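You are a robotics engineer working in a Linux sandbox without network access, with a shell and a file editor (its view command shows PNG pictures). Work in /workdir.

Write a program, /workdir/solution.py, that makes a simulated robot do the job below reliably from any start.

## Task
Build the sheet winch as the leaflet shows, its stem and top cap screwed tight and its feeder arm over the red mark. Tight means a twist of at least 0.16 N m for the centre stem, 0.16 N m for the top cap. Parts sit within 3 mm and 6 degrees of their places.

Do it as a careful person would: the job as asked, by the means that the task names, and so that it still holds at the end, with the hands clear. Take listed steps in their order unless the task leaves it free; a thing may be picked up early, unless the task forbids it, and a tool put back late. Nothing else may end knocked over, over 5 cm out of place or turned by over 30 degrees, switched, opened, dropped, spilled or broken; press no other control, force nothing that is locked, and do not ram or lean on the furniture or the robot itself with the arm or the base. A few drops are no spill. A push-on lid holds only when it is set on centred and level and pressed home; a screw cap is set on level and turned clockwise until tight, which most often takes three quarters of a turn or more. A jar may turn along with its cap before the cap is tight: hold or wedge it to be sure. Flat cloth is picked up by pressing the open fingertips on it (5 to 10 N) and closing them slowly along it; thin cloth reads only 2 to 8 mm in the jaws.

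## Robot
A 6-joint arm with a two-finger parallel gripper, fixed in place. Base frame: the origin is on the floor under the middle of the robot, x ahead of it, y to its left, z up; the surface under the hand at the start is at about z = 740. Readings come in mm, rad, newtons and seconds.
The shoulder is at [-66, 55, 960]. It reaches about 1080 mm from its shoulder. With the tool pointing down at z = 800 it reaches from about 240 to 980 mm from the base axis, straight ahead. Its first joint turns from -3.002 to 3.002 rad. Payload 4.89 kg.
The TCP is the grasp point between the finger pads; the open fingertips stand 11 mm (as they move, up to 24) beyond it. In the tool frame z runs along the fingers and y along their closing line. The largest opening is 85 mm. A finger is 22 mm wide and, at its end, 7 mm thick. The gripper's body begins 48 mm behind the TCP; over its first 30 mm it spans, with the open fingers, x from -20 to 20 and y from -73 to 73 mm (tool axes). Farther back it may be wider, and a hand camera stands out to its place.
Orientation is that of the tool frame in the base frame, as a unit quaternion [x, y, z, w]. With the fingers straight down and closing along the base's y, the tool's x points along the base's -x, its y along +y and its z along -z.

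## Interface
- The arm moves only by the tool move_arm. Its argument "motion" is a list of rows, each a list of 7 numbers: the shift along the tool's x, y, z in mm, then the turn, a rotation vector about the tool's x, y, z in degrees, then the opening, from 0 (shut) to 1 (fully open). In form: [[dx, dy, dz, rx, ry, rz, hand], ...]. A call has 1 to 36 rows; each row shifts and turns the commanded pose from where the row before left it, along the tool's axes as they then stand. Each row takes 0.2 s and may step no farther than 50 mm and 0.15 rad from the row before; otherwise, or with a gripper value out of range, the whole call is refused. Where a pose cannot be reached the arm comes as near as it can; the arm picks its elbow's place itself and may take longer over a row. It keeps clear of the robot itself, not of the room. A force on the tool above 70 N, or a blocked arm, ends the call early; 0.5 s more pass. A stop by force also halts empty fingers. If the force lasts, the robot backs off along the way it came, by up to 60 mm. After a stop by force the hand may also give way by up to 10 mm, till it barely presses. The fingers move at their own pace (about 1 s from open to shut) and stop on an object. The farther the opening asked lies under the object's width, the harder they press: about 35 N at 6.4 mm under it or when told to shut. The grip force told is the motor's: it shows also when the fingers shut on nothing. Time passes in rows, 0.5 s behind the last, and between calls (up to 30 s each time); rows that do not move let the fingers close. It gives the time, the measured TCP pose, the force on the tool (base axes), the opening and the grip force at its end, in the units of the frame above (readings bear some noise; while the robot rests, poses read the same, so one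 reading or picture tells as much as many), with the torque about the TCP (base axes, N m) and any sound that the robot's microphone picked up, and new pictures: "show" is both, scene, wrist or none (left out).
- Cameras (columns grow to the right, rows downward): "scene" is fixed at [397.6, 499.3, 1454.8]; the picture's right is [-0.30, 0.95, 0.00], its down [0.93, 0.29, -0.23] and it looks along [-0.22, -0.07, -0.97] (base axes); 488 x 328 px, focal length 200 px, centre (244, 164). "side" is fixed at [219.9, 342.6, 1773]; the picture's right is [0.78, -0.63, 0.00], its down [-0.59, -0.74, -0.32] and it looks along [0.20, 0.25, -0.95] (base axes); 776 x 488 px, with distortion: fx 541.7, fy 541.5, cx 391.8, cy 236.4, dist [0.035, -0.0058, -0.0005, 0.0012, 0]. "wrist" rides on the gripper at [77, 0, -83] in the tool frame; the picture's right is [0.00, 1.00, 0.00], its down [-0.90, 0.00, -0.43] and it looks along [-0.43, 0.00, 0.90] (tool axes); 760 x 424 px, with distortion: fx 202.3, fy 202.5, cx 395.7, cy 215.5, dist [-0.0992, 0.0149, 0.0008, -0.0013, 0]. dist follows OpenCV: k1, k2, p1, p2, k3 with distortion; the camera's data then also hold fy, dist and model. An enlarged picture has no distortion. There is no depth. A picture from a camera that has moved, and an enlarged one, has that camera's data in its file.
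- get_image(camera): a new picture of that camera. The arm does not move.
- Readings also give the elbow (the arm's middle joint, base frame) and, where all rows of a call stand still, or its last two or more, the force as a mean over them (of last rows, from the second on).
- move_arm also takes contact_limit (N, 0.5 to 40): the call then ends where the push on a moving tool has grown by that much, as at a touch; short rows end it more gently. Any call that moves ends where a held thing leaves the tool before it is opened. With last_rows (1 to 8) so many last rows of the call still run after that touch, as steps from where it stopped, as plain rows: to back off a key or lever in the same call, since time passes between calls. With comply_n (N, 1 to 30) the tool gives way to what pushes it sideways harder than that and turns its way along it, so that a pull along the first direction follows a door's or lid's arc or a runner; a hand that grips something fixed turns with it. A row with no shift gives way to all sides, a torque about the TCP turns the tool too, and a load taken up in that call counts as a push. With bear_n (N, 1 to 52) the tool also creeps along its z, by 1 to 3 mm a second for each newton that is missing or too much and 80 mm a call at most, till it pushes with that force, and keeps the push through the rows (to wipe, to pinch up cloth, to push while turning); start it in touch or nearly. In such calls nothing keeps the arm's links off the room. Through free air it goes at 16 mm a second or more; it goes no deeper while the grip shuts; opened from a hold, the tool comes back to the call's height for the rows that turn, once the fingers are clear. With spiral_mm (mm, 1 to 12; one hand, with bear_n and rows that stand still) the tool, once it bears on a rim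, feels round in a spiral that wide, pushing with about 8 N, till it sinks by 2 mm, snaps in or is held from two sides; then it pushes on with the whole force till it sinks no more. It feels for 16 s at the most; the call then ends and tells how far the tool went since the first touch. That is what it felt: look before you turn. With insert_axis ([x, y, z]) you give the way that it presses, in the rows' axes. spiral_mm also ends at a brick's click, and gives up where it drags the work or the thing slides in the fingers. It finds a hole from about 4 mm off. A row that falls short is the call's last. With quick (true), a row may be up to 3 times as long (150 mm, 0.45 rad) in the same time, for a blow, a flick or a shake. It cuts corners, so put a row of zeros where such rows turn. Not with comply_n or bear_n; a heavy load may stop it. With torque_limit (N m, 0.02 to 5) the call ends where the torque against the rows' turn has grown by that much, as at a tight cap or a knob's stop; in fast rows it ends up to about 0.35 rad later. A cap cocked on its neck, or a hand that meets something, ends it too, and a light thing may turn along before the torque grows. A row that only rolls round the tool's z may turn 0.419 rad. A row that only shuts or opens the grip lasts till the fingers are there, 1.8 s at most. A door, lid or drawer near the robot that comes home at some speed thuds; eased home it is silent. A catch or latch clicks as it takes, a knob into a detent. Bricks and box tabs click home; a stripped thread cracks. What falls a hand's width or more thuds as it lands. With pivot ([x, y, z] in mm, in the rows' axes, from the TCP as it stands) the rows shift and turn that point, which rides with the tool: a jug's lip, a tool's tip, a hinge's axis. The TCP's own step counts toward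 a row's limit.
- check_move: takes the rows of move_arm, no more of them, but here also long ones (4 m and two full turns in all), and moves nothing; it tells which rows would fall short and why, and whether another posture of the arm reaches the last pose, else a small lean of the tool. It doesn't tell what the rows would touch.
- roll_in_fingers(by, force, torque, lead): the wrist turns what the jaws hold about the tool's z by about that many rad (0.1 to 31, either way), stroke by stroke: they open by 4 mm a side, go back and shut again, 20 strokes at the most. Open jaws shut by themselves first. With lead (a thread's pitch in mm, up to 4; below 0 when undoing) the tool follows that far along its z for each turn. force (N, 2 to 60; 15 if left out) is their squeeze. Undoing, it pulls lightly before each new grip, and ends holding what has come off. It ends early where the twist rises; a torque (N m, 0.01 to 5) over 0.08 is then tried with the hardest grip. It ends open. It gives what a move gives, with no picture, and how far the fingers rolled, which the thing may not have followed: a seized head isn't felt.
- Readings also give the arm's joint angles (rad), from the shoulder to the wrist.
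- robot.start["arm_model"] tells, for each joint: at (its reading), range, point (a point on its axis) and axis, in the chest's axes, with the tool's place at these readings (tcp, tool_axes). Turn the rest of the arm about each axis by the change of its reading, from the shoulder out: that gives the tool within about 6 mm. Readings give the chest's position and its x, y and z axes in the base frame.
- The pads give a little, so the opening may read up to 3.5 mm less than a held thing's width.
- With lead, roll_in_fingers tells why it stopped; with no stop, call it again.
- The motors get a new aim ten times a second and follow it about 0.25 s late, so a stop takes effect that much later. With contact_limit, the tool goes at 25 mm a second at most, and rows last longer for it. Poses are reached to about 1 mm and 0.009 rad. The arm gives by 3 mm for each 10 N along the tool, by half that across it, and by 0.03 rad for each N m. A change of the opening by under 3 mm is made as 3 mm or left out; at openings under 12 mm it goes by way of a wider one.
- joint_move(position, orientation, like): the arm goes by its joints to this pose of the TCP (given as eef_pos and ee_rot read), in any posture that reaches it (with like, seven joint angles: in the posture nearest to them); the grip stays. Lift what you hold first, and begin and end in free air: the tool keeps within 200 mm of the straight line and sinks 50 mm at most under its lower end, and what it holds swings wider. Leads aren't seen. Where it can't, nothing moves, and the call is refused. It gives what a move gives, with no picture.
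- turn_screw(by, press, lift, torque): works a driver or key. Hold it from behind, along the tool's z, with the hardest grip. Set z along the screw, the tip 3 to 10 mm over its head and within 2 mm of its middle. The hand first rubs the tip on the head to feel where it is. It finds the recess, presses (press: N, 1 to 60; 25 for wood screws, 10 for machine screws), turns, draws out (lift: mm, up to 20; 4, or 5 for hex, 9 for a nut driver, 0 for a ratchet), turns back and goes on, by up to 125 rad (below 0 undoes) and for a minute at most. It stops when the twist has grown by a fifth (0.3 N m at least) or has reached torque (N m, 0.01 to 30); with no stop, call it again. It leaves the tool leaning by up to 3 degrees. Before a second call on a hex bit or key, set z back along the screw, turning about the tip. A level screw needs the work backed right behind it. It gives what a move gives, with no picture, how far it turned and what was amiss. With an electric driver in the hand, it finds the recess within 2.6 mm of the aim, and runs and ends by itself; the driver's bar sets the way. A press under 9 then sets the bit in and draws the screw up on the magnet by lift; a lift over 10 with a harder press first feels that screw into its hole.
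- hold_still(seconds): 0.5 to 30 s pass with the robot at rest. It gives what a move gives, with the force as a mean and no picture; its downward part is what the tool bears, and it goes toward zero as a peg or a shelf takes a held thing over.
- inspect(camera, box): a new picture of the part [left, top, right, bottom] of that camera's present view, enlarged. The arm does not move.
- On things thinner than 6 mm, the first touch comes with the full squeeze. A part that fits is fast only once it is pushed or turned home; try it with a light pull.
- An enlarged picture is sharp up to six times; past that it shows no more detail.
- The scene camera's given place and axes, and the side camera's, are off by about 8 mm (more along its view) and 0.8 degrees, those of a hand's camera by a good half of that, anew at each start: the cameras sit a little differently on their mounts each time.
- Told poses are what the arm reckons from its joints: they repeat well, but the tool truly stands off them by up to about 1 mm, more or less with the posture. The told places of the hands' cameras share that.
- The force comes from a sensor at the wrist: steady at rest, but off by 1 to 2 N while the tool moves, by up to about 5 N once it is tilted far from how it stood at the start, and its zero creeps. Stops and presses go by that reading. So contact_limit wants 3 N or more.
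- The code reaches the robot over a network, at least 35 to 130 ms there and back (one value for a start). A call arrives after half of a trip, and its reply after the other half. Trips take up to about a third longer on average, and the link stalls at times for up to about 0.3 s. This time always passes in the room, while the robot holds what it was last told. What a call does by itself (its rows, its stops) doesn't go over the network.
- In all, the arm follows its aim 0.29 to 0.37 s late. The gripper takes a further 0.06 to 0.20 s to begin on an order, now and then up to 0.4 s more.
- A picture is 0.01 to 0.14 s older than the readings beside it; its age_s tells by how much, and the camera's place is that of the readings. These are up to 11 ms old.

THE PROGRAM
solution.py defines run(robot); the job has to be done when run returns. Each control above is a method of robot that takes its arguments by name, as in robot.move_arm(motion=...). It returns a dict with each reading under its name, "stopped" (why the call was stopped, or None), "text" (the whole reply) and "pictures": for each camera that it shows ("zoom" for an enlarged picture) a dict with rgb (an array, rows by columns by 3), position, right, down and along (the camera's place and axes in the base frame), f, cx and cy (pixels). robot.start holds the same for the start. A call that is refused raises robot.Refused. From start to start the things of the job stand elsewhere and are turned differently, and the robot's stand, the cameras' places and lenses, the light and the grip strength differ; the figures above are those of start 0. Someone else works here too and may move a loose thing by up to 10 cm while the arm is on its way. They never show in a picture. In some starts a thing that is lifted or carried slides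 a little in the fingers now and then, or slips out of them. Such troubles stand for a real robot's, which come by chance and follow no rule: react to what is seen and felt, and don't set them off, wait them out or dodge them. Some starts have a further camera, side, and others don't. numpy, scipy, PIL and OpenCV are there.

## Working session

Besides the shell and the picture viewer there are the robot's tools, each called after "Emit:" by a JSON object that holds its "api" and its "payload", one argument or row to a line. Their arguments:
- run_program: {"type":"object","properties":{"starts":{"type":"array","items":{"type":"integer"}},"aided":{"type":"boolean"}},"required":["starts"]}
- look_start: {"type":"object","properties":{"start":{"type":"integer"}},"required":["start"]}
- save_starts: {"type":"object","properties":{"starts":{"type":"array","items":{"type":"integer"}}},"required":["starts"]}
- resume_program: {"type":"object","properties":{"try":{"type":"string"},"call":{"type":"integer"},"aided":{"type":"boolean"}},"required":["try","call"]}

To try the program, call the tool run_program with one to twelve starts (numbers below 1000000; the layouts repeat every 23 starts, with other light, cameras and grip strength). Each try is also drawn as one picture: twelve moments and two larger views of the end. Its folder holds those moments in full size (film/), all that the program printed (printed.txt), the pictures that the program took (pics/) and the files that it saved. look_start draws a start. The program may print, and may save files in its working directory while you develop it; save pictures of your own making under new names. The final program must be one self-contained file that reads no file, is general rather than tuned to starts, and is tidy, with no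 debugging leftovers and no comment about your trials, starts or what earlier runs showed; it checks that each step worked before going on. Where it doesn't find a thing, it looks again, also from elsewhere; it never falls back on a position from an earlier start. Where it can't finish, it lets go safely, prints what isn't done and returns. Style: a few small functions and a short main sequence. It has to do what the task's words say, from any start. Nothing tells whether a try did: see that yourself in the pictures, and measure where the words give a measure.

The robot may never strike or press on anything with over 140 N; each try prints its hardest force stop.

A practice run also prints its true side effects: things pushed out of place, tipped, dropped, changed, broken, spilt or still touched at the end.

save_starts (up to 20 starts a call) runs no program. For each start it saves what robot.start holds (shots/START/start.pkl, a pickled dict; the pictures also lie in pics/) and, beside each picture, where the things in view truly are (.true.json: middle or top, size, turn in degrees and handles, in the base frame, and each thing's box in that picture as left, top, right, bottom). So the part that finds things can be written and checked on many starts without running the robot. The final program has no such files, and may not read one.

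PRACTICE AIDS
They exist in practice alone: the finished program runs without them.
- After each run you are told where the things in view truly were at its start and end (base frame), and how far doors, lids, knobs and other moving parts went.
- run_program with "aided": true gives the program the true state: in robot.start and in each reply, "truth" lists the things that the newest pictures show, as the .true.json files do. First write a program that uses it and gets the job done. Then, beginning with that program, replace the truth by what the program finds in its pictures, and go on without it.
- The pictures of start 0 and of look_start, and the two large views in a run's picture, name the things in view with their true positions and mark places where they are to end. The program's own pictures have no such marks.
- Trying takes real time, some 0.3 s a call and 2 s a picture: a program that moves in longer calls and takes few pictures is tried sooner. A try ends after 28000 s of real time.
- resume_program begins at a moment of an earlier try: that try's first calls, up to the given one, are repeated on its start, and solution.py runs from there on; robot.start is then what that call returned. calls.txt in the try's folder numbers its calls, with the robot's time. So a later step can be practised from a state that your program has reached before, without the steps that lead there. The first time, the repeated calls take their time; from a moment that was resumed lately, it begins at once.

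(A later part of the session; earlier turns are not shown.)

```bash
cd /workdir && cat src/d_parts.py src/e_bench.py
```

```text
# ---------------------------------------------------------------- the parts

# Against the white base plate: ranges (least, most) of log(red / green), log(blue / green) and log(green).
COLOURS = {
    "steel": [(-0.11, -0.1, -1.0), (0.07, 0.14, 1.0)],
    "grey": [(-0.11, -0.11, -3.0), (0.1, 0.14, 1.0)],
    "black": [(-0.11, -0.18, -3.0), (0.15, 0.15, -0.8)],
    "white": [(-0.11, -0.1, -0.3), (0.07, 0.14, 1.0)],
    "brass": [(0.0, -1.4, -1.6), (0.55, -0.45, 1.0), (-0.1, -1.4, 0.03), (0.55, -0.25, 1.0)],
    "wood": [(0.12, -0.52, -1.8), (0.45, -0.2, 0.3)],
    "red": [(0.5, -0.45, -1.6), (1.4, 0.25, 1.0)],
    "table": [(-0.33, 0.1, -1.5), (-0.11, 0.33, 0.3)],
    "blue": [(-0.75, 0.35, -1.5), (-0.28, 0.85, 0.5)],
}


def is_colour(name, white, rgb):
    glare = np.clip((rgb.min(-1, keepdims=True) - 200) / 50, 0, 1)
    shade = np.log((rgb + 1) / (white + glare * (white[1] - white)))
    shade, limits = cv2.transform(shade, np.array([[1.0, -1, 0], [0, -1, 1], [0, 1, 0]])), COLOURS[name]
    return np.any([cv2.inRange(shade, least, most) for least, most in zip(limits[::2], limits[1::2])], axis=0)


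class Kind(Shape):
    """A kind of part. The fingertips take it at height grip, where it is width wide.

    Its top shows the first of its colours at the radius face, the rest of it the last one.
    It rests on a level surface at one of its tilts, in degrees; as a rule at the first, and lift above the table.
    """

    def __init__(self, name, section, colours, face, width, grip, tilts, lift=0, reversible=False, **details):
        super().__init__(section, **details)
        self.name, self.colours, self.width, self.grip, self.tilts = name, colours.split(), width, grip, tilts
        self.hue = "grey" if len(self.colours) > 1 else colours
        self.reversible, self.keyed = reversible, len(self.boxes) > 0
        self.flip = pose(self.height * UP, [np.pi, 0, 0])
        self.waist = (grip if self.height > 100 else 0, self.height)
        self.reach = np.linalg.norm(self.cloud - self.height / 2 * UP, axis=1).max()
        self.lift, self.rest = lift, raised(self.tilted(tilts[0]), TABLE + lift)
        self.face = np.concatenate([circle(face, self.height)] + [
            line([low[0], 0, high[2]], [high[0] - 3, 0, high[2]], 0.4) for low, high in self.boxes[:1]])
        bands = [(self.face, (0, 1))]
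        bands += [(circle(*rim), slope) for (a, b), slope in zip(self.sides, self.slopes) if np.hypot(*(a - b)) > 3
                  for rim in pieces_of(line(a, b, 6)).mean(1) if rim[0] > 0 and rim[1] < self.height]
        self.skin = np.concatenate([points for points, _ in bands])
        self.normals = np.concatenate([normals(*band) for band in bands])
        points = np.random.default_rng(0).uniform(self.cloud.min(0), self.cloud.max(0), (1500, 3))
        self.core = points[self.contains(points)]

    def lays(self):
        """The tilts to put the part down at, the best first. A flat part tips over from the steep ones."""
        if self.height > 4 * self.radius:
            return [max(self.tilts)]
        return [0, 35, 60, 70, 180] if self.height < self.radius / 2 else list(self.tilts)

    def tilted(self, tilt, spin=0):
        """The part standing on the origin, spun about its axis and tilted by so many degrees."""
        turn = pose(turn=[0, np.radians(tilt), 0]) @ pose(-self.height / 2 * UP, np.radians(spin) * UP)
        return raised(turn, -carry(turn, self.cloud)[:, 2].min())

    def attitudes(self, resting):
        """The ways that the part may rest, or else lean on something, standing on the origin."""
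        count = int(np.clip(1.2 * self.reach, 24, 60))
        tilts = self.tilts if resting else range(0, 91 if self.reversible else 181, 15)
        return [pose(turn=angle * UP) @ self.tilted(tilt, spin) for tilt in tilts
                for spin in ((90, 270) if tilt == 90 else (0,) if resting else (0, 180))[:1 + self.keyed]
                for angle in np.arange(count if tilt % 180 or self.keyed else 1) * 2 * np.pi / count]

    def likenesses(self):
        """Changes of pose that are hard to see: a lean about either end, a turn-over, a slide or a spin."""
        ends = [pose(height * UP) for height in ((0, self.height) if self.height > 25 else (self.height / 2,))]
        changes = [end @ pose(turn=0.1 * heading(angle)) @ np.linalg.inv(end)
                   for end in ends for angle in np.radians(range(0, 360, 60))]
        slides = (0, -6, 6, -12, 12) if self.height > 100 else (0,)
        spins = np.radians(range(0, 360, 20 if self.keyed else 360))
        return changes + [pose(slide * UP, spin * UP) @ turn for slide in slides for spin in spins
                          for turn in (np.eye(4), self.flip)]

    def rests(self, frame):
        """Whether the part is tilted as when it rests on a level surface."""
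        upright = abs(frame[2, 2]) if self.reversible else frame[2, 2]
        return abs(np.degrees(np.arccos(np.clip(upright, -1, 1))) - np.abs(self.tilts)).min() < 2.5

    def middle(self, frame):
        return frame[:3, 3] + self.height / 2 * frame[:3, 2]

    def foot(self, frame):
        """The point under the part's middle at the height of its lowest point."""
        return np.r_[self.middle(frame)[:2], carry(frame, self.cloud)[:, 2].min()]

    def grasp(self, frame, tool):
        """The tool's pose in the part's frame; a reversible part is held by its top."""
        grasp = np.linalg.inv(frame) @ tool
        return np.where(self.reversible & (grasp[..., 2:3, 2:3] > 0), self.flip @ grasp, grasp)

    def lit(self, frame, eye):
        """Which points of the skin an eye sees facing up, so that they show the part's colour."""
        eye = carry(np.linalg.inv(frame), eye[None])[0]
        facing_up = self.normals @ unit(unit(eye) + frame[2, :3])
        chosen = np.flatnonzero(facing_up > 0.65)
        chosen = chosen[self.in_sight(self.skin[chosen], eye)]
        return chosen[facing_up[chosen] > facing_up[chosen].max(initial=0) - 0.13]

    def spots(self, frame):
        """Points that show the part's colour from above, when it rests as usual."""
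        return carry(frame, self.face if frame[2, 2] > 0.7 else line(2 * UP, (self.height - 2) * UP))

    def pattern(self, frame):
        """The edges near the part's coloured spots as they look from above, their shares, and those spots."""
        (pieces, shares), spots = self.edges(frame, FAR * UP), self.spots(frame)
        near = abs(carry(frame, pieces[:, 0])[:, 2] - spots[:, 2].mean()) < (3.5 if frame[2, 2] > 0.99 else 15)
        return carry(frame, pieces[near]), shares[near], spots


def ring(hole, mouth, outside, height):
    chamfer = mouth - hole
    return [(mouth, 0), (outside, 0), (outside, height), (mouth, height), (hole, height - chamfer), (hole, chamfer)]


DISC = Shape([(0, -15), (54.9, -15), (54.9, 0), (7.8, 0), (7.8, 12.7), (0, 12.7)],
             [circle(6.73, 0, (side, 0)) for side in (-29.54, 29.54)])
PLATE = grid(-15 * UP, 80, 4).reshape(-1, 3)
SHEET = np.array([(x, y, 0) for x in range(-210, 211, 7) for y in range(0, 290, 7)])
PIN = Kind("gear pin", [(0, 0), (4.85, 0), (6.05, 1.1), (6.05, 27.9), (4.85, 29), (0, 29)],
           "steel grey", 3, 12, 14, (0, 90), reversible=True, steel=True)
GEAR = Kind("gear", ring(6.55, 7.3, 12.25, 14), "brass", 9.8, 28.5, 2.5, (0, 90), reversible=True)
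STEM = Kind("centre stem", [(9.2, 0), (13.2, 0), (13.2, 20), (23.9, 20), (23.9, 25.8), (13.2, 25.8), (13.2, 118.8),
                            (11.5, 118.8), (11.5, 126), (9.2, 126)], "brass", 10.4, 26.4, 52, (96.2, 0))
SHAFT, SHANK = (Kind("main shaft", [(0, 0), (8.5, 0), (8.5, 115.3), (11.4, 115.3), (11.4, 126.3), (10.65, 127), (0, 127)],
                     "black grey", 5, width, grip, (0, 88.6), lift=4, steel=True)
                for width, grip in ((22.8, 116), (17, 68)))
WASHER = Kind("drum washer", ring(14.15, 15, 23.5, 4), "white grey", 19, 47, 0.5, (0,), lift=14, reversible=True)
BEARING = Kind("bearing", [(14.85, 0), (18.85, 0), (18.85, 20), (14.85, 20)], "black grey", 16.8, 37.7, 5, (0, 90),
               reversible=True, lines=[circle(18.85, 3.5), circle(18.85, 16.5)])
SPACER = Kind("red spacer", ring(14.1, 14.9, 18.2, 12), "red", 16.5, 36.4, 2, (0, 90), reversible=True)
DRUM = Kind("drum", [(49, 0), (52.1, 0), (52.1, 19), (28.1, 47), (28.1, 87), (20.1, 87), (20.1, 109.2), (19.05, 110),
                     (14.5, 110), (14.5, 30), (49, 16)], "steel grey", 16.8, 40, 90, (0, 109.5), steel=True)
LOWER_JAW = Kind("lower jaw", [(21.5, 0), (35.05, 0), (35.05, 6.1), (21.7, 9), (20.65, 8), (20.65, 0.8)],
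                 "black", 28, 70, 1, (0, 180))
STRIPPER = Kind("stripper ring", ring(20.6, 21.4, 25.8, 6), "brass", 23.5, 51.6, 1, (0,), reversible=True)
UPPER_JAW = Kind("upper jaw", [(21.6, 0), (31, 0), (35.1, 3), (35.1, 9), (34.15, 10), (21.6, 10), (20.7, 9), (20.7, 1)],
                 "blue", 28, 70, 2, (0, 180))
FEEDER = Kind("feeder arm", ring(14.1, 14.95, 23.65, 7.5), "steel grey", 19, 47.3, 0, (-19, 180, 90), steel=True,
              boxes=[[(22.7, -6.65, 0), (43, 6.65, 7.5)], [(40, -7, -21.5), (44.3, 7, 0)]])
CAP = Kind("top cap", ring(12.65, 13.45, 22.1, 19), "steel black", 17.5, 44, 4, (0, 90, 180),
           lines=[circle(14.95, 19), circle(20.15, 19)])

# The leaflet's steps: each part's seat, along the line of the pin holes and above the base's disc.
STEPS = [(PIN, 29.54, -10), (PIN, -29.54, -10), (GEAR, 29.54, 0), (GEAR, -29.54, 0), (STEM, 0, 0), (SHAFT, 0, 13),
         (WASHER, 0, 26), (BEARING, 0, 30), (SPACER, 0, 50), (BEARING, 0, 62), (DRUM, 0, 1), (LOWER_JAW, 0, 88),
         (STRIPPER, 0, 97), (UPPER_JAW, 0, 103), (FEEDER, 0, 113), (CAP, 0, 120.5)]


# ---------------------------------------------------------------- what is on the bench

class Part:
    """The part for a step of the leaflet: its seat, and its pose (frame) while it lies at a known place.

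    At entry above the seat it is just clear of what it goes on. At the bumps, the fingers failed to get hold of it.
    """

    def __init__(self, kind, seat, below):
        self.kind, self.seat, self.frame = kind, seat, None
        self.entry = below[apart(below, seat[:3, 3]) < kind.radius, 2].max() - seat[2, 3] + 4
        self.fitted, self.tight, self.bumps = False, False, np.zeros((0, 3))

    def is_seated(self, slack):
        """Whether the part is on its seat, or no more than slack above it."""
        shift, upright = self.kind.middle(self.frame) - self.kind.middle(self.seat), self.frame[2, 2]
        turned = self.kind.keyed and self.frame[:3, 0] @ self.seat[:3, 0] < np.cos(0.08)
        level = (abs(upright) if self.kind.reversible else upright) > np.cos(0.12)
        return level and not turned and np.hypot(*shift[:2]) < 3 and -4 < shift[2] < slack


class Bench:
    """What is known of the bench: the base, the fixed things and the parts."""

    def __init__(self, base, white):
        self.base, self.white, self.parts = base, white, []
        self.outline, self.leaflet, self.blocks = None, None, np.zeros((0, 3))
        below = carry(base, DISC.cloud)
        for kind, offset, height in STEPS:
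            self.parts.append(Part(kind, base @ pose([offset, 0, height], -np.pi / 2 * UP), below))
            below = np.concatenate([below, carry(self.parts[-1].seat, kind.cloud)])

    def known(self, but=None):
        return [(part.kind, part.frame) for part in self.parts if part.frame is not None and part is not but]

    def missing(self):
        return [part for part in self.parts if part.frame is None]

    def solids(self, but=None):
        """Points over the base and the parts, but for one."""
        clouds = [carry(frame, kind.cloud) for kind, frame in [(DISC, self.base)] + self.known(but)]
        return np.concatenate(clouds + [carry(self.base, PLATE)])

    def cloud(self, but=None):
        """Points over everything on the bench, but for one part and a block that it lies on."""
        clouds = [self.solids(but), self.blocks]
        if but and but.frame[2, 3] > TABLE + 12 and abs(but.frame[2, 2]) > 0.99:
            clouds[1] = self.blocks[apart(self.blocks, but.frame[:3, 3]) > 42]
        if self.leaflet is not None:
            clouds.append(carry(self.leaflet, SHEET))
        return np.concatenate(clouds)

    def map_fixed_things(self, views):
        """Finds the table's outline, the wooden blocks and the leaning leaflet."""
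        points = carry(self.base, grid(-10 * UP, 660, 3))
        shown, colours = np.array([view.shows(points) for view in views]), [view.colours(points) for view in views]
        table, wood, paper = (np.array([is_colour(name, self.white, rgb) for rgb in colours]) & shown
                              for name in ("table", "wood", "white"))
        self.outline = cv2.convexHull(np.float32(points[largest_patch(table.any(0))][:, :2]))
        blocks = cv2.dilate(cv2.erode(np.uint8(wood.sum(0) > 0.6 * shown.sum(0)), np.ones((3, 3))), np.ones((5, 5)))
        self.blocks = np.concatenate([points[blocks > 0] + lift * UP for lift in (-6, 2, 10)])
        sheet = points[largest_patch(paper.any(0) & (apart(points, self.base[:3, 3]) > 125))]
        if len(sheet) > 3500:
            self.leaflet = leaning_sheet(sheet, self.base)

    def on_table(self, point, margin=10):
        """Whether a point is over the part of the table that the arm may reach."""
        return np.hypot(*point[:2]) < 1100 and cv2.pointPolygonTest(self.outline, point[:2].tolist(), True) > margin

    def on_leaflet(self, point, eye):
        """Whether an eye that looks toward the point has the leaflet before it."""
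        if self.leaflet is None:
            return False
        point, eye = carry(np.linalg.inv(self.leaflet), np.array([point, eye]))
        crossing = eye + (point - eye) * eye[2] / (eye[2] - point[2])
        return point[2] < eye[2] and abs(crossing[0]) < 215 and crossing[1] > 0

    def clashes(self, kind, frame):
        """Whether a part at this pose would be inside something else."""
        core = carry(frame, kind.core)
        local = carry(np.linalg.inv(self.base), core)
        inside = (local[:, 2] < np.where(abs(local[:, :2]).max(1) < 79, -16, -25)) | DISC.contains(local)
        if self.leaflet is not None:
            x, _, z = carry(np.linalg.inv(self.leaflet), core).T
            inside |= (abs(x) < 205) & (z < -5)
        for other, place in self.known():
            inside |= other.contains(carry(np.linalg.inv(place), core))
        return inside.mean() > 0.15

    def is_colour(self, name):
        return lambda rgb: is_colour(name, self.white, rgb)

    def colour_share(self, kind, frame, views):
        """The share of the part's upper side that has the right colour in the pictures."""
        spots, right = carry(frame, kind.skin), []
        for view in views:
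            top, rest = (self.is_colour(kind.colours[k])(view.colours(spots[None]))[0] for k in (0, -1))
            fits = np.where(np.arange(len(spots)) < len(kind.face), top, rest) & view.shows(spots)
            lit = kind.lit(frame, view.eye)
            right.extend(fits[lit][~view.hides(spots)[lit]])
        return sum(right) / max(len(right), 10)

    def grounded(self, kind, frame, eye):
        """The pose moved along the line of sight till the part is on the table, its stand or the plate, if near."""
        foot, sight = kind.foot(frame), eye - kind.middle(frame)
        on_plate = abs(carry(np.linalg.inv(self.base), foot[None])[0, :2]).max() < 80
        gap = min(foot[2] - TABLE - np.array([7] if on_plate else [0, kind.lift]), key=abs)
        near = -8 * (not on_plate) - 2.8 < gap < 2.8
        return pose(-gap * sight / sight[2]) @ frame if near else frame

    def score(self, kind, frame, views, swing=0.02, reach=2):
        """Fits a part near a pose. Gives how well edges and colour agree, and the fitted pose."""
        windows = [window for window in (4, 3, 2, 2, 1, 1, 0.5, 0.5) if window <= reach]
        frame, share = refine(kind, frame, views, [reach] * 3 + [swing, swing, 0.15], windows)
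        return share * self.colour_share(kind, frame, views) ** 2, self.grounded(kind, frame, views[0].eye)

    def sightings(self, kind, view):
        """Every likely pose of a kind of part that rests as usual, with its score."""
        upright = kind.tilts[0] == 0
        turns = [pose(turn=np.radians(angle) * UP) @ kind.rest for angle in range(0, 360, 360 if upright else 6)]
        patterns = [kind.pattern(turn) for turn in turns]
        for shift, which in match(view, patterns, self.is_colour(kind.colours[0]), 330, 1.25 if upright else 2):
            frame = pose(shift) @ turns[which]
            starts = [frame @ pose(slide * UP) for slide in ((0, -6, 6, -12, 12) if frame[2, 2] < 0.7 else (0,))]
            score, frame = best(self.score(kind, start, [view], 0.01 if upright else 0.08, 4 - upright) for start in starts)
            if self.on_table(kind.middle(frame)) and not self.clashes(kind, frame):
                yield score * (0.7 if self.on_leaflet(kind.spots(frame).mean(0), view.eye) else 1), frame

    def guesses(self, kind, views, place, resting):
        """Poses of a part that lies any way round near a place, the likeliest first. Of a tall one the top counts."""
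        cell, level, anchor = np.clip(kind.reach / 25, 1, 2), place[2] + 0.7 * kind.reach, place + 8 * UP
        feet, found = np.array([grid(place + lift * UP, 45, cell) for lift in range(-8, 24, 3)]), []
        plans = [Plan(view, view.onto(level, anchor), 2 * kind.reach + 55, cell, self.is_colour(kind.hue))
                 for view in views]
        for attitude in kind.attitudes(resting):
            frame, fit = pose(anchor) @ attitude, np.zeros(feet.shape[:3], np.float32)
            height = 2 * kind.middle(attitude)[2]
            low = (height - 25) * (height > 105)
            knot = (low + height) / 2 * UP
            for view, plan in zip(views, plans):
                pieces, shares = kind.edges(frame, view.eye)
                shares = shares * (carry(attitude, pieces[:, 0])[:, 2] > low - 1)
                pieces, spots = (view.onto(level, carry(frame, points)) - view.onto(level, anchor + knot)
                                 for points in (pieces, kind.skin[kind.lit(frame, view.eye)]))
                cells = (view.onto(level, np.concatenate(feet) + knot) - plan.points[0, 0])[..., :2] / cell
                if len(spots):
                    fit = fit + sample(plan.fit(pieces, shares, spots), cells).reshape(fit.shape)
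            for row, column in peaks(fit.max(0), 0.1, 3):
                lift = fit[:, row, column].argmax()
                found.append((fit[lift, row, column], pose(feet[lift, row, column]) @ attitude))
        return [frame for _, frame in sorted(found, key=lambda guess: -guess[0])]

    def appraise(self, kind, start, views, swing):
        """As score, with a bonus for a pose in which the part rests, and nothing for one inside something else."""
        score, frame = self.score(kind, start, views, swing, 3)
        return score * (1.25 if kind.rests(frame) else 1) * (not self.clashes(kind, frame)), frame

    def polish(self, kind, fit, views):
        """Tries the poses that look like a fitted one, for as long as that leads to a better fit."""
        for _ in range(4 * (fit[0] > 0.1)):
            better = best(self.appraise(kind, fit[1] @ change, views, 0.1) for change in kind.likenesses())
            if better[0] < fit[0] + 0.02:
                break
            fit = better
        return fit

    def identify(self, kind, views, place, expected):
        """The score and pose of a part that is as expected, or else lies any way round near a place."""
        for view in views:
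            view.cover(self.solids())
        fits = [(0, None)]
        if expected is not None:
            score, frame = best(self.score(kind, raised(expected, lift), views) for lift in (0, 4, 8))
            fits.append((1.6 * score, frame))
            if score > 0.45:
                return fits[-1]
        for resting in (True, False):
            starts = self.guesses(kind, views, place, resting)[:12]
            starts += [frame for _, frame in self.sightings(kind, views[0])] if resting else []
            tried = [self.appraise(kind, start, views, 0 if resting else 0.15) for start in starts]
            fits += [self.polish(kind, fit, views) for fit in sorted(tried, key=lambda fit: -fit[0])[:2]]
            if best(fits)[0] > 0.7:
                break
        return best(fits)

    def strays(self, kind, views):
        """Places where the pictures show a patch of this kind's colour and no known thing, the likeliest first."""
        found = []
        for view in views:
            view.cover(self.solids())
            points = grid(view.onto(TABLE + 8, view.target), 330, 1.5)
            unknown = view.shows(points) & (sample(view.depth, view.project(points).round()) == FAR)
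            patches = cv2.morphologyEx(np.uint8(self.is_colour(kind.hue)(view.colours(points)) & unknown), cv2.MORPH_OPEN, np.ones((2, 2)))
            count, labels = cv2.connectedComponents(cv2.dilate(patches, np.ones((5, 5))))
            for patch in (points[(labels == label) & (patches > 0)] for label in range(1, count)):
                size = np.log(len(patch) * 1.5 ** 2 / kind.reach ** 2)
                if size > -2 and self.on_table(patch.mean(0)) and not self.on_leaflet(patch.mean(0), view.eye):
                    found.append((abs(size - 0.3), patch.mean(0) - 8 * UP))
        places = []
        for _, place in sorted(found, key=lambda stray: stray[0]):
            if all(apart(place, other) > 30 for other, _ in places):
                places.append((place, None))
        return places

    def search(self, parts, views):
        """Gives these parts the best sightings of their kinds, each at a place of its own."""
        for view in views:
            view.cover(self.solids())
        found = [(score, (kind, frame)) for kind in {part.kind for part in parts} for view in views
                 for score, frame in self.sightings(kind, view)
                 if score > 0.3 and not any(overlap((kind, frame), other) for other in self.known())]
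        places, claims = [], {}
        for score, thing in sorted(found, key=lambda sighting: -sighting[0]):
            if not any(overlap(thing, place) for place in places):
                places.append(thing)
            claims.setdefault((thing[0], [overlap(thing, place) for place in places].index(True)), (score, thing[1]))
        offers = [[claims.get((part.kind, k), (0, None)) for k in range(len(places))] for part in parts]
        scores = np.array([[score for score, _ in row] for row in offers], ndmin=2)
        for row, column in zip(*linear_sum_assignment(scores, maximize=True)):
            parts[row].frame = offers[row][column][1]

    def refresh(self, view):
        """Brings the loose parts in the middle of a picture up to date, and looks in it for those that have gone."""
        gone = []
        for part in self.parts:
            if part.fitted or part.frame is None or apart(part.kind.middle(part.frame), view.target) > 110:
                continue
            view.cover(self.solids(but=part))
            spots = part.kind.spots(part.frame)
            if view.shows(spots).all() and view.hides(spots).mean() < 0.3:
                score, frame = self.score(part.kind, part.frame, [view])
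                part.frame = frame if score > 0.2 else None
                gone += [part] * (part.frame is None)
        self.search(gone, [view])


def best(fits):
    return max(fits, key=lambda fit: fit[0])


def overlap(first, second):
    return apart(first[0].middle(first[1]), second[0].middle(second[1])) < max(first[0].radius, second[0].radius)


def largest_patch(mask):
    _, labels, sizes, _ = cv2.connectedComponentsWithStats(cv2.morphologyEx(np.uint8(mask), cv2.MORPH_CLOSE, np.ones((3, 3))))
    return labels == 1 + np.argmax([*sizes[1:, 4], 0])


def leaning_sheet(points, base):
    """The leaflet's pose, from its outline on the table: origin in the middle of its lower edge, y up the sheet."""
    def front(angle):
        depth = points @ heading(angle)
        return points[depth < np.percentile(depth, 1) + 10]

    away = np.arctan2(*(points.mean(0) - base[:3, 3])[1::-1])
    angle = max(away + np.radians(np.arange(-50, 50, 0.5)), key=lambda each: len(front(each)))
    turn = pose(turn=(angle - np.pi / 2) * UP)
    edge = carry(np.linalg.inv(turn), front(angle))
    middle = [np.percentile(edge[:, 0], [1, 99]).mean(), np.percentile(edge[:, 1], 10), TABLE]
    return turn @ pose(middle, [np.radians(72), 0, 0])
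```

```bash
cd /workdir && cat src/f_plan.py src/g_look.py
```

```text
# ---------------------------------------------------------------- planning

LEANS = (0, 10, 20, 30, 38, 45, 49, 53, 57, 61, 65, 78, 90, 105, 120, 135)
STEEPEST = 60


def balls(tools, opening):
    """Balls that fill the hand and the forearm at these tool poses: middles and radii, 18 for the pads first."""
    side, tip = opening / 2, tip_depth(opening)
    finger = [(x, side + 3.6, tip - back, 3.6) for x in (-7.5, 0, 7.5) for back in (3.6, 10, 17)]
    finger += [(sign * x, side + out, tip - back, radius) for sign in (1, -1)
               for x, out, back, radius in ((6, 6, 28, 6.5), (11, 9, 43, 8), (6, 24, 51, 9))]
    finger += [(0, side / 2 + 43, tip - 68, 14), (0, 58, -78, 16), (0, 25, -68, 21)]
    hand = np.array([(x, sign * y, z, radius) for x, y, z, radius in finger for sign in (1, -1)]
                    + [(0, 0, -68, 21), (0, 0, -105, 42), (0, 0, -145, 45), (0, 0, -190, 48), (0, 0, -242, 62),
                       (77, 0, -88, 24), (55, 0, -105, 18)])
    wrist, link, across = linkage(tools)
    end = wrist - 100 * link - 134 * across
    inward = unit([60, 0, 960] - end)
    bend = np.arccos(np.clip(stretch(tools) / 817, 0, 1))[..., None]
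    forearm = np.cos(bend) * inward + np.sin(bend) * unit(UP - inward[..., 2:] * inward)
    arm = np.stack([end + 134 * across, end + 67 * across, end, end + 90 * forearm, end + 180 * forearm], -2)
    return np.concatenate([carry(tools, hand[:, :3]), arm], -2), np.r_[hand[:, 3], 58, 50, 58, 48, 48]


def room(tools, opening, cloud):
    """For each tool pose: the gap between the pads and the cloud, and that of the rest to the cloud or the table."""
    middles, radii = balls(tools, opening)
    tree = cKDTree(cloud, balanced_tree=False)
    gaps = np.stack([tree.query(middles[..., k, :], distance_upper_bound=radius + 20)[0] - radius
                     for k, radius in enumerate(radii)], -1).clip(max=20)
    return gaps[..., :18].min(-1), np.minimum(gaps, middles[..., 2] - radii - TABLE)[..., 18:].min(-1)


def lowest(tools, opening):
    """The height of the hand's lowest point at these tool poses."""
    middles, radii = balls(tools, opening)
    return (middles[..., 2] - radii).min(-1)


def lifted(tools, heights):
    return np.array([raised(tools, height) for height in heights])


def slant(grasp):
    """The angle in degrees between the tool and a held part's axis: zero from above, 180 from below."""
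    return np.degrees(np.arctan2(grasp[..., 2, 0], -grasp[..., 2, 2]))


def pinches(kind):
    """Tool poses that pinch a part from its top's side, in the part's frame, and how good they are."""
    spins = np.array([pose(turn=np.radians(angle) * UP) for angle in range(0, 360, 5 if kind.keyed else 10)])
    tools, merits = [], []
    for lean in sorted({sign * lean for lean in LEANS for sign in (1, -1) if lean <= 90 or kind.height > 100}):
        offset, depth = np.clip(lean / 3, -7, 7), 8 * (abs(lean) > 70)
        pinch = pose(turn=[0, np.radians(180 + lean), 0]) @ pose([offset, 0, depth - tip_depth(kind.width)])
        for slide in (0, 12, 24, -10) if kind in (STEM, SHANK) else (0, 2, 4, -3, -6):
            height = kind.grip + slide + (11 - abs(offset)) * abs(np.sin(np.radians(lean)))
            tools.extend(spins @ raised(pinch, height))
            merits.extend([-10 * (lean > 40) - 6 * abs(slide) / np.sqrt(kind.height)] * len(spins))
    return np.array(tools), np.array(merits)


def grasp_options(kind, frame):
    """Tool poses that pinch a part with the pads level and clear of the table, and how good they are."""
    (tools, merits), tip = pinches(kind), tip_depth(kind.width)
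    ends = [frame, frame @ kind.flip] if kind.height < 100 else [frame]
    tools, merits = np.concatenate([end @ tools for end in ends]), np.tile(merits, len(ends))
    corners = np.array([(x, y * (kind.width / 2 + 3), tip) for x in (-11, 11) for y in (-1, 1)])
    tools[:, 2, 3] += np.maximum(TABLE + 0.8 - carry(tools, corners)[..., 2].min(1), 0)
    x, _, z = carry(np.linalg.inv(tools) @ frame, np.arange(*kind.waist, 0.5)[:, None] * UP).T
    touch = 0.5 * ((abs(x) < 10.5) & (z < tip - 0.2) & (z > tip - 36)).sum(0)
    leaning = np.maximum(abs(slant(tools)), abs(slant(kind.grasp(frame, tools))))
    good = (touch >= 2.5) & (tools[:, 2, 2] < -0.4) & (abs(tools[:, 2, 1]) < 0.25) & reachable(lifted(tools, (0, 45))).all(0)
    return tools[good], (merits - 0.4 * leaning + np.minimum(touch, 8) - 20 * abs(tools[:, 2, 1]))[good]


def ranked_grasps(cloud, kind, frame):
    """The grasps of a part that leave room for the hand, best first, as (tool pose, opening)."""
    (tools, merits), ranked = grasp_options(kind, frame), []
    cloud = cloud[apart(cloud, frame[:3, 3]) < 500]
    for margin in (14, 7) if len(tools) else ():
        opening = min(kind.width + margin, 85)
        pads, rest = room(lifted(tools, (0, 4, 30, 70, 120)), opening, cloud)
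        fits = (pads.min(0) > 0) & (rest.min(0) > 3) & (np.minimum(*room(tools, opening, carry(frame, kind.cloud))) > 0.5)
        worth = merits + 0.5 * margin + 3 * np.minimum(pads[1:].min(0), 7) + 0.6 * rest.min(0) - abs(roll(tools))
        ranked += [(worth[k], tools[k], opening) for k in np.flatnonzero(fits)]
    return [grasp[1:] for grasp in sorted(ranked, key=lambda grasp: -grasp[0])]


def plan_seating(cloud, part, grasp, present_roll):
    """How a held part is best turned on its seat, and how far above it the hand has to let go; or None."""
    kind, lifts = part.kind, np.arange(0, part.entry + 20, 3)
    frames = np.array([part.seat @ pose(turn=np.radians(angle) * UP) for angle in range(0, 360, 360 if kind.keyed else 15)])
    frames = frames[reachable(lifted(frames @ grasp, (0, part.entry + 20))).all(0)]
    if not len(frames) or abs(slant(grasp)) > STEEPEST:
        return None
    pads, rest = room(lifted(frames @ grasp, lifts), min(kind.width + 8, 85), cloud)
    free = np.minimum.accumulate(((pads > -0.5) & (rest > 3))[::-1])[::-1]
    stops, each, rolls = np.minimum((~free).sum(0), len(lifts) - 3), np.arange(len(frames)), roll(frames @ grasp)
    worth = (2 * np.minimum(pads[stops + 2, each], 8) + 0.3 * rest[stops, each] - lifts[stops]
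             - abs(rolls - present_roll) - 5 * (abs(rolls) > 2.6))
    choice = worth.argmax()
    return (frames[choice], lifts[stops[choice]]) if lifts[stops[choice]] < part.entry - 9 else None


def seating_grasp(cloud, part, frame, grasps):
    """The best of these grasps from which the part can go on its seat; or None."""
    grasps = [grasp for grasp in grasps if abs(slant(part.kind.grasp(frame, grasp[0]))) < STEEPEST]
    for tool, opening in grasps[:40]:
        if plan_seating(cloud, part, part.kind.grasp(frame, tool), roll(tool)):
            return tool, opening
    return None


def plan_laying(bench, cloud, part, grasp, tilt, choosy=True):
    """A free place where a held part can be put down at this tilt, and (if choosy) taken again; or None."""
    kind, lean = part.kind, slant(grasp) - np.copysign(tilt, slant(grasp))
    if abs(lean) > STEEPEST:
        return None
    lying = pose(turn=[0, np.radians(180 + lean), 0]) @ np.linalg.inv(grasp)
    lying = pose([*-kind.middle(lying)[:2], TABLE - carry(lying, kind.cloud)[:, 2].min()]) @ lying
    spots = np.array([spot for spot in grid(bench.base[:3, 3] * [1, 1, 0], 320, 25).reshape(-1, 3) if bench.on_table(spot, 90)])
    gaps = cKDTree(cloud[:, :2]).query(spots[:, :2])[0]
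    spots = spots[np.argsort(abs(np.hypot(*spots.T[:2]) - 600) / 10 - np.minimum(gaps, kind.reach + 60))[:20]]
    places = np.array([pose(spot, np.radians(angle) * UP) @ lying for spot in spots for angle in range(0, 360, 30)])
    tools, opening = places @ grasp, min(kind.width + 8, 85)
    fits = (reachable(lifted(tools, (0, 45))).all(0) & (abs(roll(tools)) < 2.6) & (lowest(tools, opening) > TABLE)
            & (np.minimum(*room(tools, opening, cloud)) > 5))
    for place in places[fits][:24]:
        if not (choosy and 80 < tilt < 120) or seating_grasp(cloud, part, place, ranked_grasps(cloud, kind, place)):
            return place
    return None


def plan_grasp(bench, part):
    """The best grasp from which a part can go on its seat, or else be put down in a better way; or None."""
    kind, frame, cloud = part.kind, part.frame, np.concatenate([bench.cloud(but=part), part.bumps])
    grasps = ranked_grasps(cloud, kind, frame)
    direct = seating_grasp(cloud, part, frame, grasps)
    for tilt in kind.lays() if direct is None else ():
        near = [grasp for grasp in grasps if abs(abs(slant(kind.grasp(frame, grasp[0]))) - tilt) < STEEPEST - 6]
        for tool, opening in near[:12]:
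            if plan_laying(bench, cloud, part, kind.grasp(frame, tool), tilt) is not None:
                return tool, opening
    return direct


def plan_drag(bench, part):
    """A level shift that takes a part away from its neighbours, and a pose of the shut fingers on its top."""
    cloud, points = bench.cloud(but=part), carry(part.frame, part.kind.cloud)
    middle, tops = points.mean(0), points[points[:, 2] > points[:, 2].max() - 2]
    tree = cKDTree(cloud[cloud[:, 2] > points[:, 2].min() + 2])
    tops = np.concatenate([tops[::len(tops) // 12 + 1], tops.mean(0, keepdims=True)])
    alongs = [-UP] + [unit(lean * heading(np.array(angle)) - UP) for lean in (0.3, 0.7) for angle in np.arange(8) * np.pi / 4]
    tools = np.array([tool_pose(top - tip_depth(0) * along, along, angle)
                      for top in tops for along in alongs for angle in np.arange(-2.4, 2.5, 0.8)])
    tips = carry(tools, np.array([tip_depth(0) * UP]))[:, 0]
    tools = tools[cKDTree(tops).query(tips)[0] < 1]

    def freedom(shift):
        gaps = [min(tree.query(points + share * shift)[0].min(), 40) for share in (0.15, 0.5, 1)]
        return sum(gaps) - abs(np.hypot(*(middle + shift)[:2]) - 600) / 10 - 100 * (not bench.on_table(middle + shift, 30))

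    for shift in sorted(45 * heading(np.radians(np.arange(0, 360, 15))), key=freedom)[:-7:-1] if len(tools) else ():
        way = np.array([pose(step) @ tools for step in (60 * UP, 30 * UP, 0 * UP, shift / 2, shift)])
        gaps = np.minimum(*room(way, 0, cloud)).min(0)
        worth = np.minimum(gaps, 8) - 30 * tools[:, 2, 2] - apart(carry(tools, np.array([tip_depth(0) * UP]))[:, 0], middle) / 5
        fits = np.flatnonzero((gaps > 0.5) & reachable(way).all(0))
        if len(fits):
            return shift, tools[fits[worth[fits].argmax()]]
    raise Trouble(f"the hand can't get at the {part.kind.name}")


# ---------------------------------------------------------------- getting about and looking

CLEAR_HEIGHT = 920.0
SURVEY_HEIGHT = 1060.0


def travel(arm, bench, goal):
    """Goes up, across and down to the goal: above all the parts, but with a load no higher than need be."""
    held = carry(np.linalg.inv(arm.load.grasp), arm.load.kind.cloud[::3]) if arm.load else np.zeros((1, 3))
    cloud = bench.cloud()
    tree = cKDTree(cloud)

    def above(tool, floor):
        low = min(lowest(tool, arm.opening), carry(tool, held)[:, 2].min())
        return at_height(tool, tool[2, 3] + max(floor - low, 0))

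    for floor in np.arange(TABLE + 55 if arm.load else CLEAR_HEIGHT, CLEAR_HEIGHT + 101, 25):
        first, last = above(arm.aim, floor), above(raised(goal, 20 * bool(arm.load)), floor)
        tools = np.array([first] + path(first, last, 15))
        points = carry(tools, held)
        gaps = *room(tools, arm.opening, cloud), tree.query(points, distance_upper_bound=30)[0], points[..., 2] - TABLE - 20
        if min(gap.min() for gap in gaps) > 16:
            break
    arm.go(first, first, last, last, goal)


def find_disc(view, half, cell):
    """The middle of the base's brass disc in a picture; or None."""
    rim, daylight = circle(DISC.radius, TABLE + 22), np.array([185, 180, 170], np.float32)
    pattern = pieces_of(rim), np.ones(len(rim) - 1), circle(45, TABLE + 22)
    for shift, _ in match(view, [pattern], lambda rgb: is_colour("brass", daylight, rgb), half, cell):
        return shift + (TABLE + 22) * UP
    return None


def find_base(arm):
    """Looks about for the base. Gives its rough pose, with the red mark toward -y."""
    arm.go(at_height(arm.aim, max(arm.aim[2, 3], SURVEY_HEIGHT)))
    start = arm.aim[:3, 3]
    for swing in (0, -0.6, 0.6, -1.2, 1.2):
        spot = carry(pose(turn=swing * UP), start[None])[0]
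        arm.go(tool_pose(spot, -UP, 0))
        middle = find_disc(arm.look(spot * [1.25, 1.25, 0] + TABLE * UP, 500), 500, 2)
        if middle is None:
            continue
        arm.go(tool_pose([*middle[:2], SURVEY_HEIGHT], -UP, 0))
        view = arm.look(middle, 120)
        middle = find_disc(view, 120, 1)
        if middle is not None:
            angles = np.radians(np.arange(360))
            colours = view.colours(middle - 15 * UP + heading(angles)[:, None] * np.c_[[62, 66, 70]]).mean(1) + 1
            redness = np.log(colours[:, 0] / colours[:, 1])
            marked = redness > np.median(redness) + 0.35
            if marked.sum() > 3:
                return pose(middle, (np.arctan2(*heading(angles[marked]).sum(0)[1::-1]) + np.pi / 2) * UP)
    raise Trouble("the winch's base was not found")


def calibrate(arm, base):
    """Views the base from several sides, and works out how the camera sits and where the base truly is."""
    views, marks = [], circle(45, 0)[::8]
    for aside, height, angle in ((-150, 1000, 0), (150, 1000, 0), (0, 980, 2.1), (0, 830, 2.1), (0, 830, 0),
                                 (0, 830, -2.1), (0, 980, -2.1), (0, 980, 0)):
        arm.go(tool_pose([*carry(base, np.array([[aside, 0, 0]]))[0, :2], height], -UP, angle))
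        view = arm.look(base[:3, 3], 70)
        middle = find_disc(view, 90, 1)
        if middle is not None:
            views.append((view, pose(middle - base[:3, 3]) @ base))
    if len(views) < 5:
        raise Trouble("the winch's base could not be measured")

    def base_at(state):
        return pose([*state[6:8], base[2, 3]], state[8] * UP)

    def misfit(state):
        arm.mount[:] = state[:6]
        errors = [view.project(carry(base_at(state), marks)) - pixels for (view, _), pixels in zip(views, seen)]
        return np.r_[np.ravel(errors), state[:6] / [5, 5, 5, 0.01, 0.01, 0.01]]

    state = np.r_[arm.mount, base[:2, 3], np.arctan2(base[1, 0], base[0, 0])]
    for _ in range(2):
        seen = [view.project(carry(refine(DISC, frame, [view], [2, 2, 8, 0, 0, 0.05], (3, 2, 2, 1, 1, 0.5, 0.5))[0], marks))
                for view, frame in views]
        state = least_squares(misfit, state, x_scale="jac", loss="soft_l1").x
        arm.mount[:] = state[:6]
        views = [(view, base_at(state)) for view, _ in views]
    plate = [view.colours(carry(frame, circle(70, -15))[None])[0] for view, frame in views]
    return Bench(base_at(state), np.median(np.concatenate(plate), 0))


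def survey(arm, bench, shift=(0, 0, 0)):
    """Pictures of the whole bench from above."""
    views = []
    for along in (475, 285, 95, -95, -285, -475):
        spot, near, far = carry(bench.base, np.array([[along - 77, 20, 0], [along, -130, -15], [along, 170, -15]]) + shift)
        travel(arm, bench, facing([*spot[:2], SURVEY_HEIGHT], bench.base[:3, 0]))
        views += [arm.look(near, 175), arm.look(far, 175)]
    return views


def lookouts(bench, point, top=TABLE):
    """Two tool poses from which the camera sees a point from above and from aside, well over this height."""
    options, cloud = [], bench.cloud()
    for angle in (0, 0.75, -0.75, 1.5, -1.5, 2.3, -2.3):
        above = tool_pose([*point[:2], max(CLEAR_HEIGHT, top + 15) + 30], -UP, angle)
        tools = np.array([above @ pose([aside, 0, 0]) for aside in (-77, 50)])
        excess = max(stretch(tools).max() - FULL_STRETCH, 300 - stretch(tools).min(), 0)
        options.append((min(room(tools, 85, cloud)[1].min(), 15) - excess - abs(angle), tools))
    return [tool_pose(tool[:3, 3], -UP, roll(tool)) for tool in best(options)[1]]


def seek(arm, bench, part, places):
    """Looks closely at places, each with a pose that is expected there or None, till it finds the part."""
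    fits = [(0.28, None)]
    for place, expected in places:
        middle, views = place + 8 * UP if expected is None else part.kind.middle(expected), []
        for tool in lookouts(bench, middle, place[2] + part.kind.height):
            travel(arm, bench, tool)
            views.append(arm.look(middle, part.kind.reach + 40))
        fits.append(bench.identify(part.kind, views, place, expected))
        if fits[-1][0] > 0.52:
            break
    part.frame = best(fits)[1]


def seek_missing(arm, bench, views):
    for part in bench.missing():
        seek(arm, bench, part, bench.strays(part.kind, views)[:3])


def take_stock(arm, bench):
    """Finds the fixed things and the parts; the small pins last, where nothing else explains the pictures."""
    views = survey(arm, bench)
    bench.map_fixed_things(views)
    bench.search([part for part in bench.parts if part.kind is not PIN], views)
    bench.search(bench.missing(), views)
    seek_missing(arm, bench, views)


def places(arm, bench, part, expected, view):
    """Where to look for a part, the likeliest places first."""
    kind, seat = part.kind, part.seat
    if expected is not None:
        yield kind.foot(expected), expected
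    yield from bench.strays(kind, [view])[:4]
    yield seat[:3, 3], seat
    yield from bench.strays(kind, survey(arm, bench))[:6]
    for spot in carry(bench.base, np.array([(x, y, -15) for x in (-45, 45) for y in (-45, 45)])):
        yield spot, None
    for lift in np.arange(part.entry, 20, -30):
        yield seat[:3, 3] + (lift - 15) * UP, None
    for shift in ((95, 70, 0), (-50, -90, 0)):
        yield from bench.strays(kind, survey(arm, bench, shift))[:6]


def locate(arm, bench, part):
    """Finds a part and its neighbours afresh. One that was lost is sought under the hand first."""
    expected = part.frame
    middle = np.r_[arm.tool[:2, 3] if expected is None else part.kind.middle(expected)[:2], TABLE + 8]
    travel(arm, bench, lookouts(bench, middle)[0])
    view, arm.opening, part.frame = arm.look(middle, 140), 85, None
    bench.refresh(view)
    seek(arm, bench, part, places(arm, bench, part, expected, view))
    if part.frame is None:
        raise Trouble(f"the {part.kind.name} was not found")
    seek_missing(arm, bench, [view])
```

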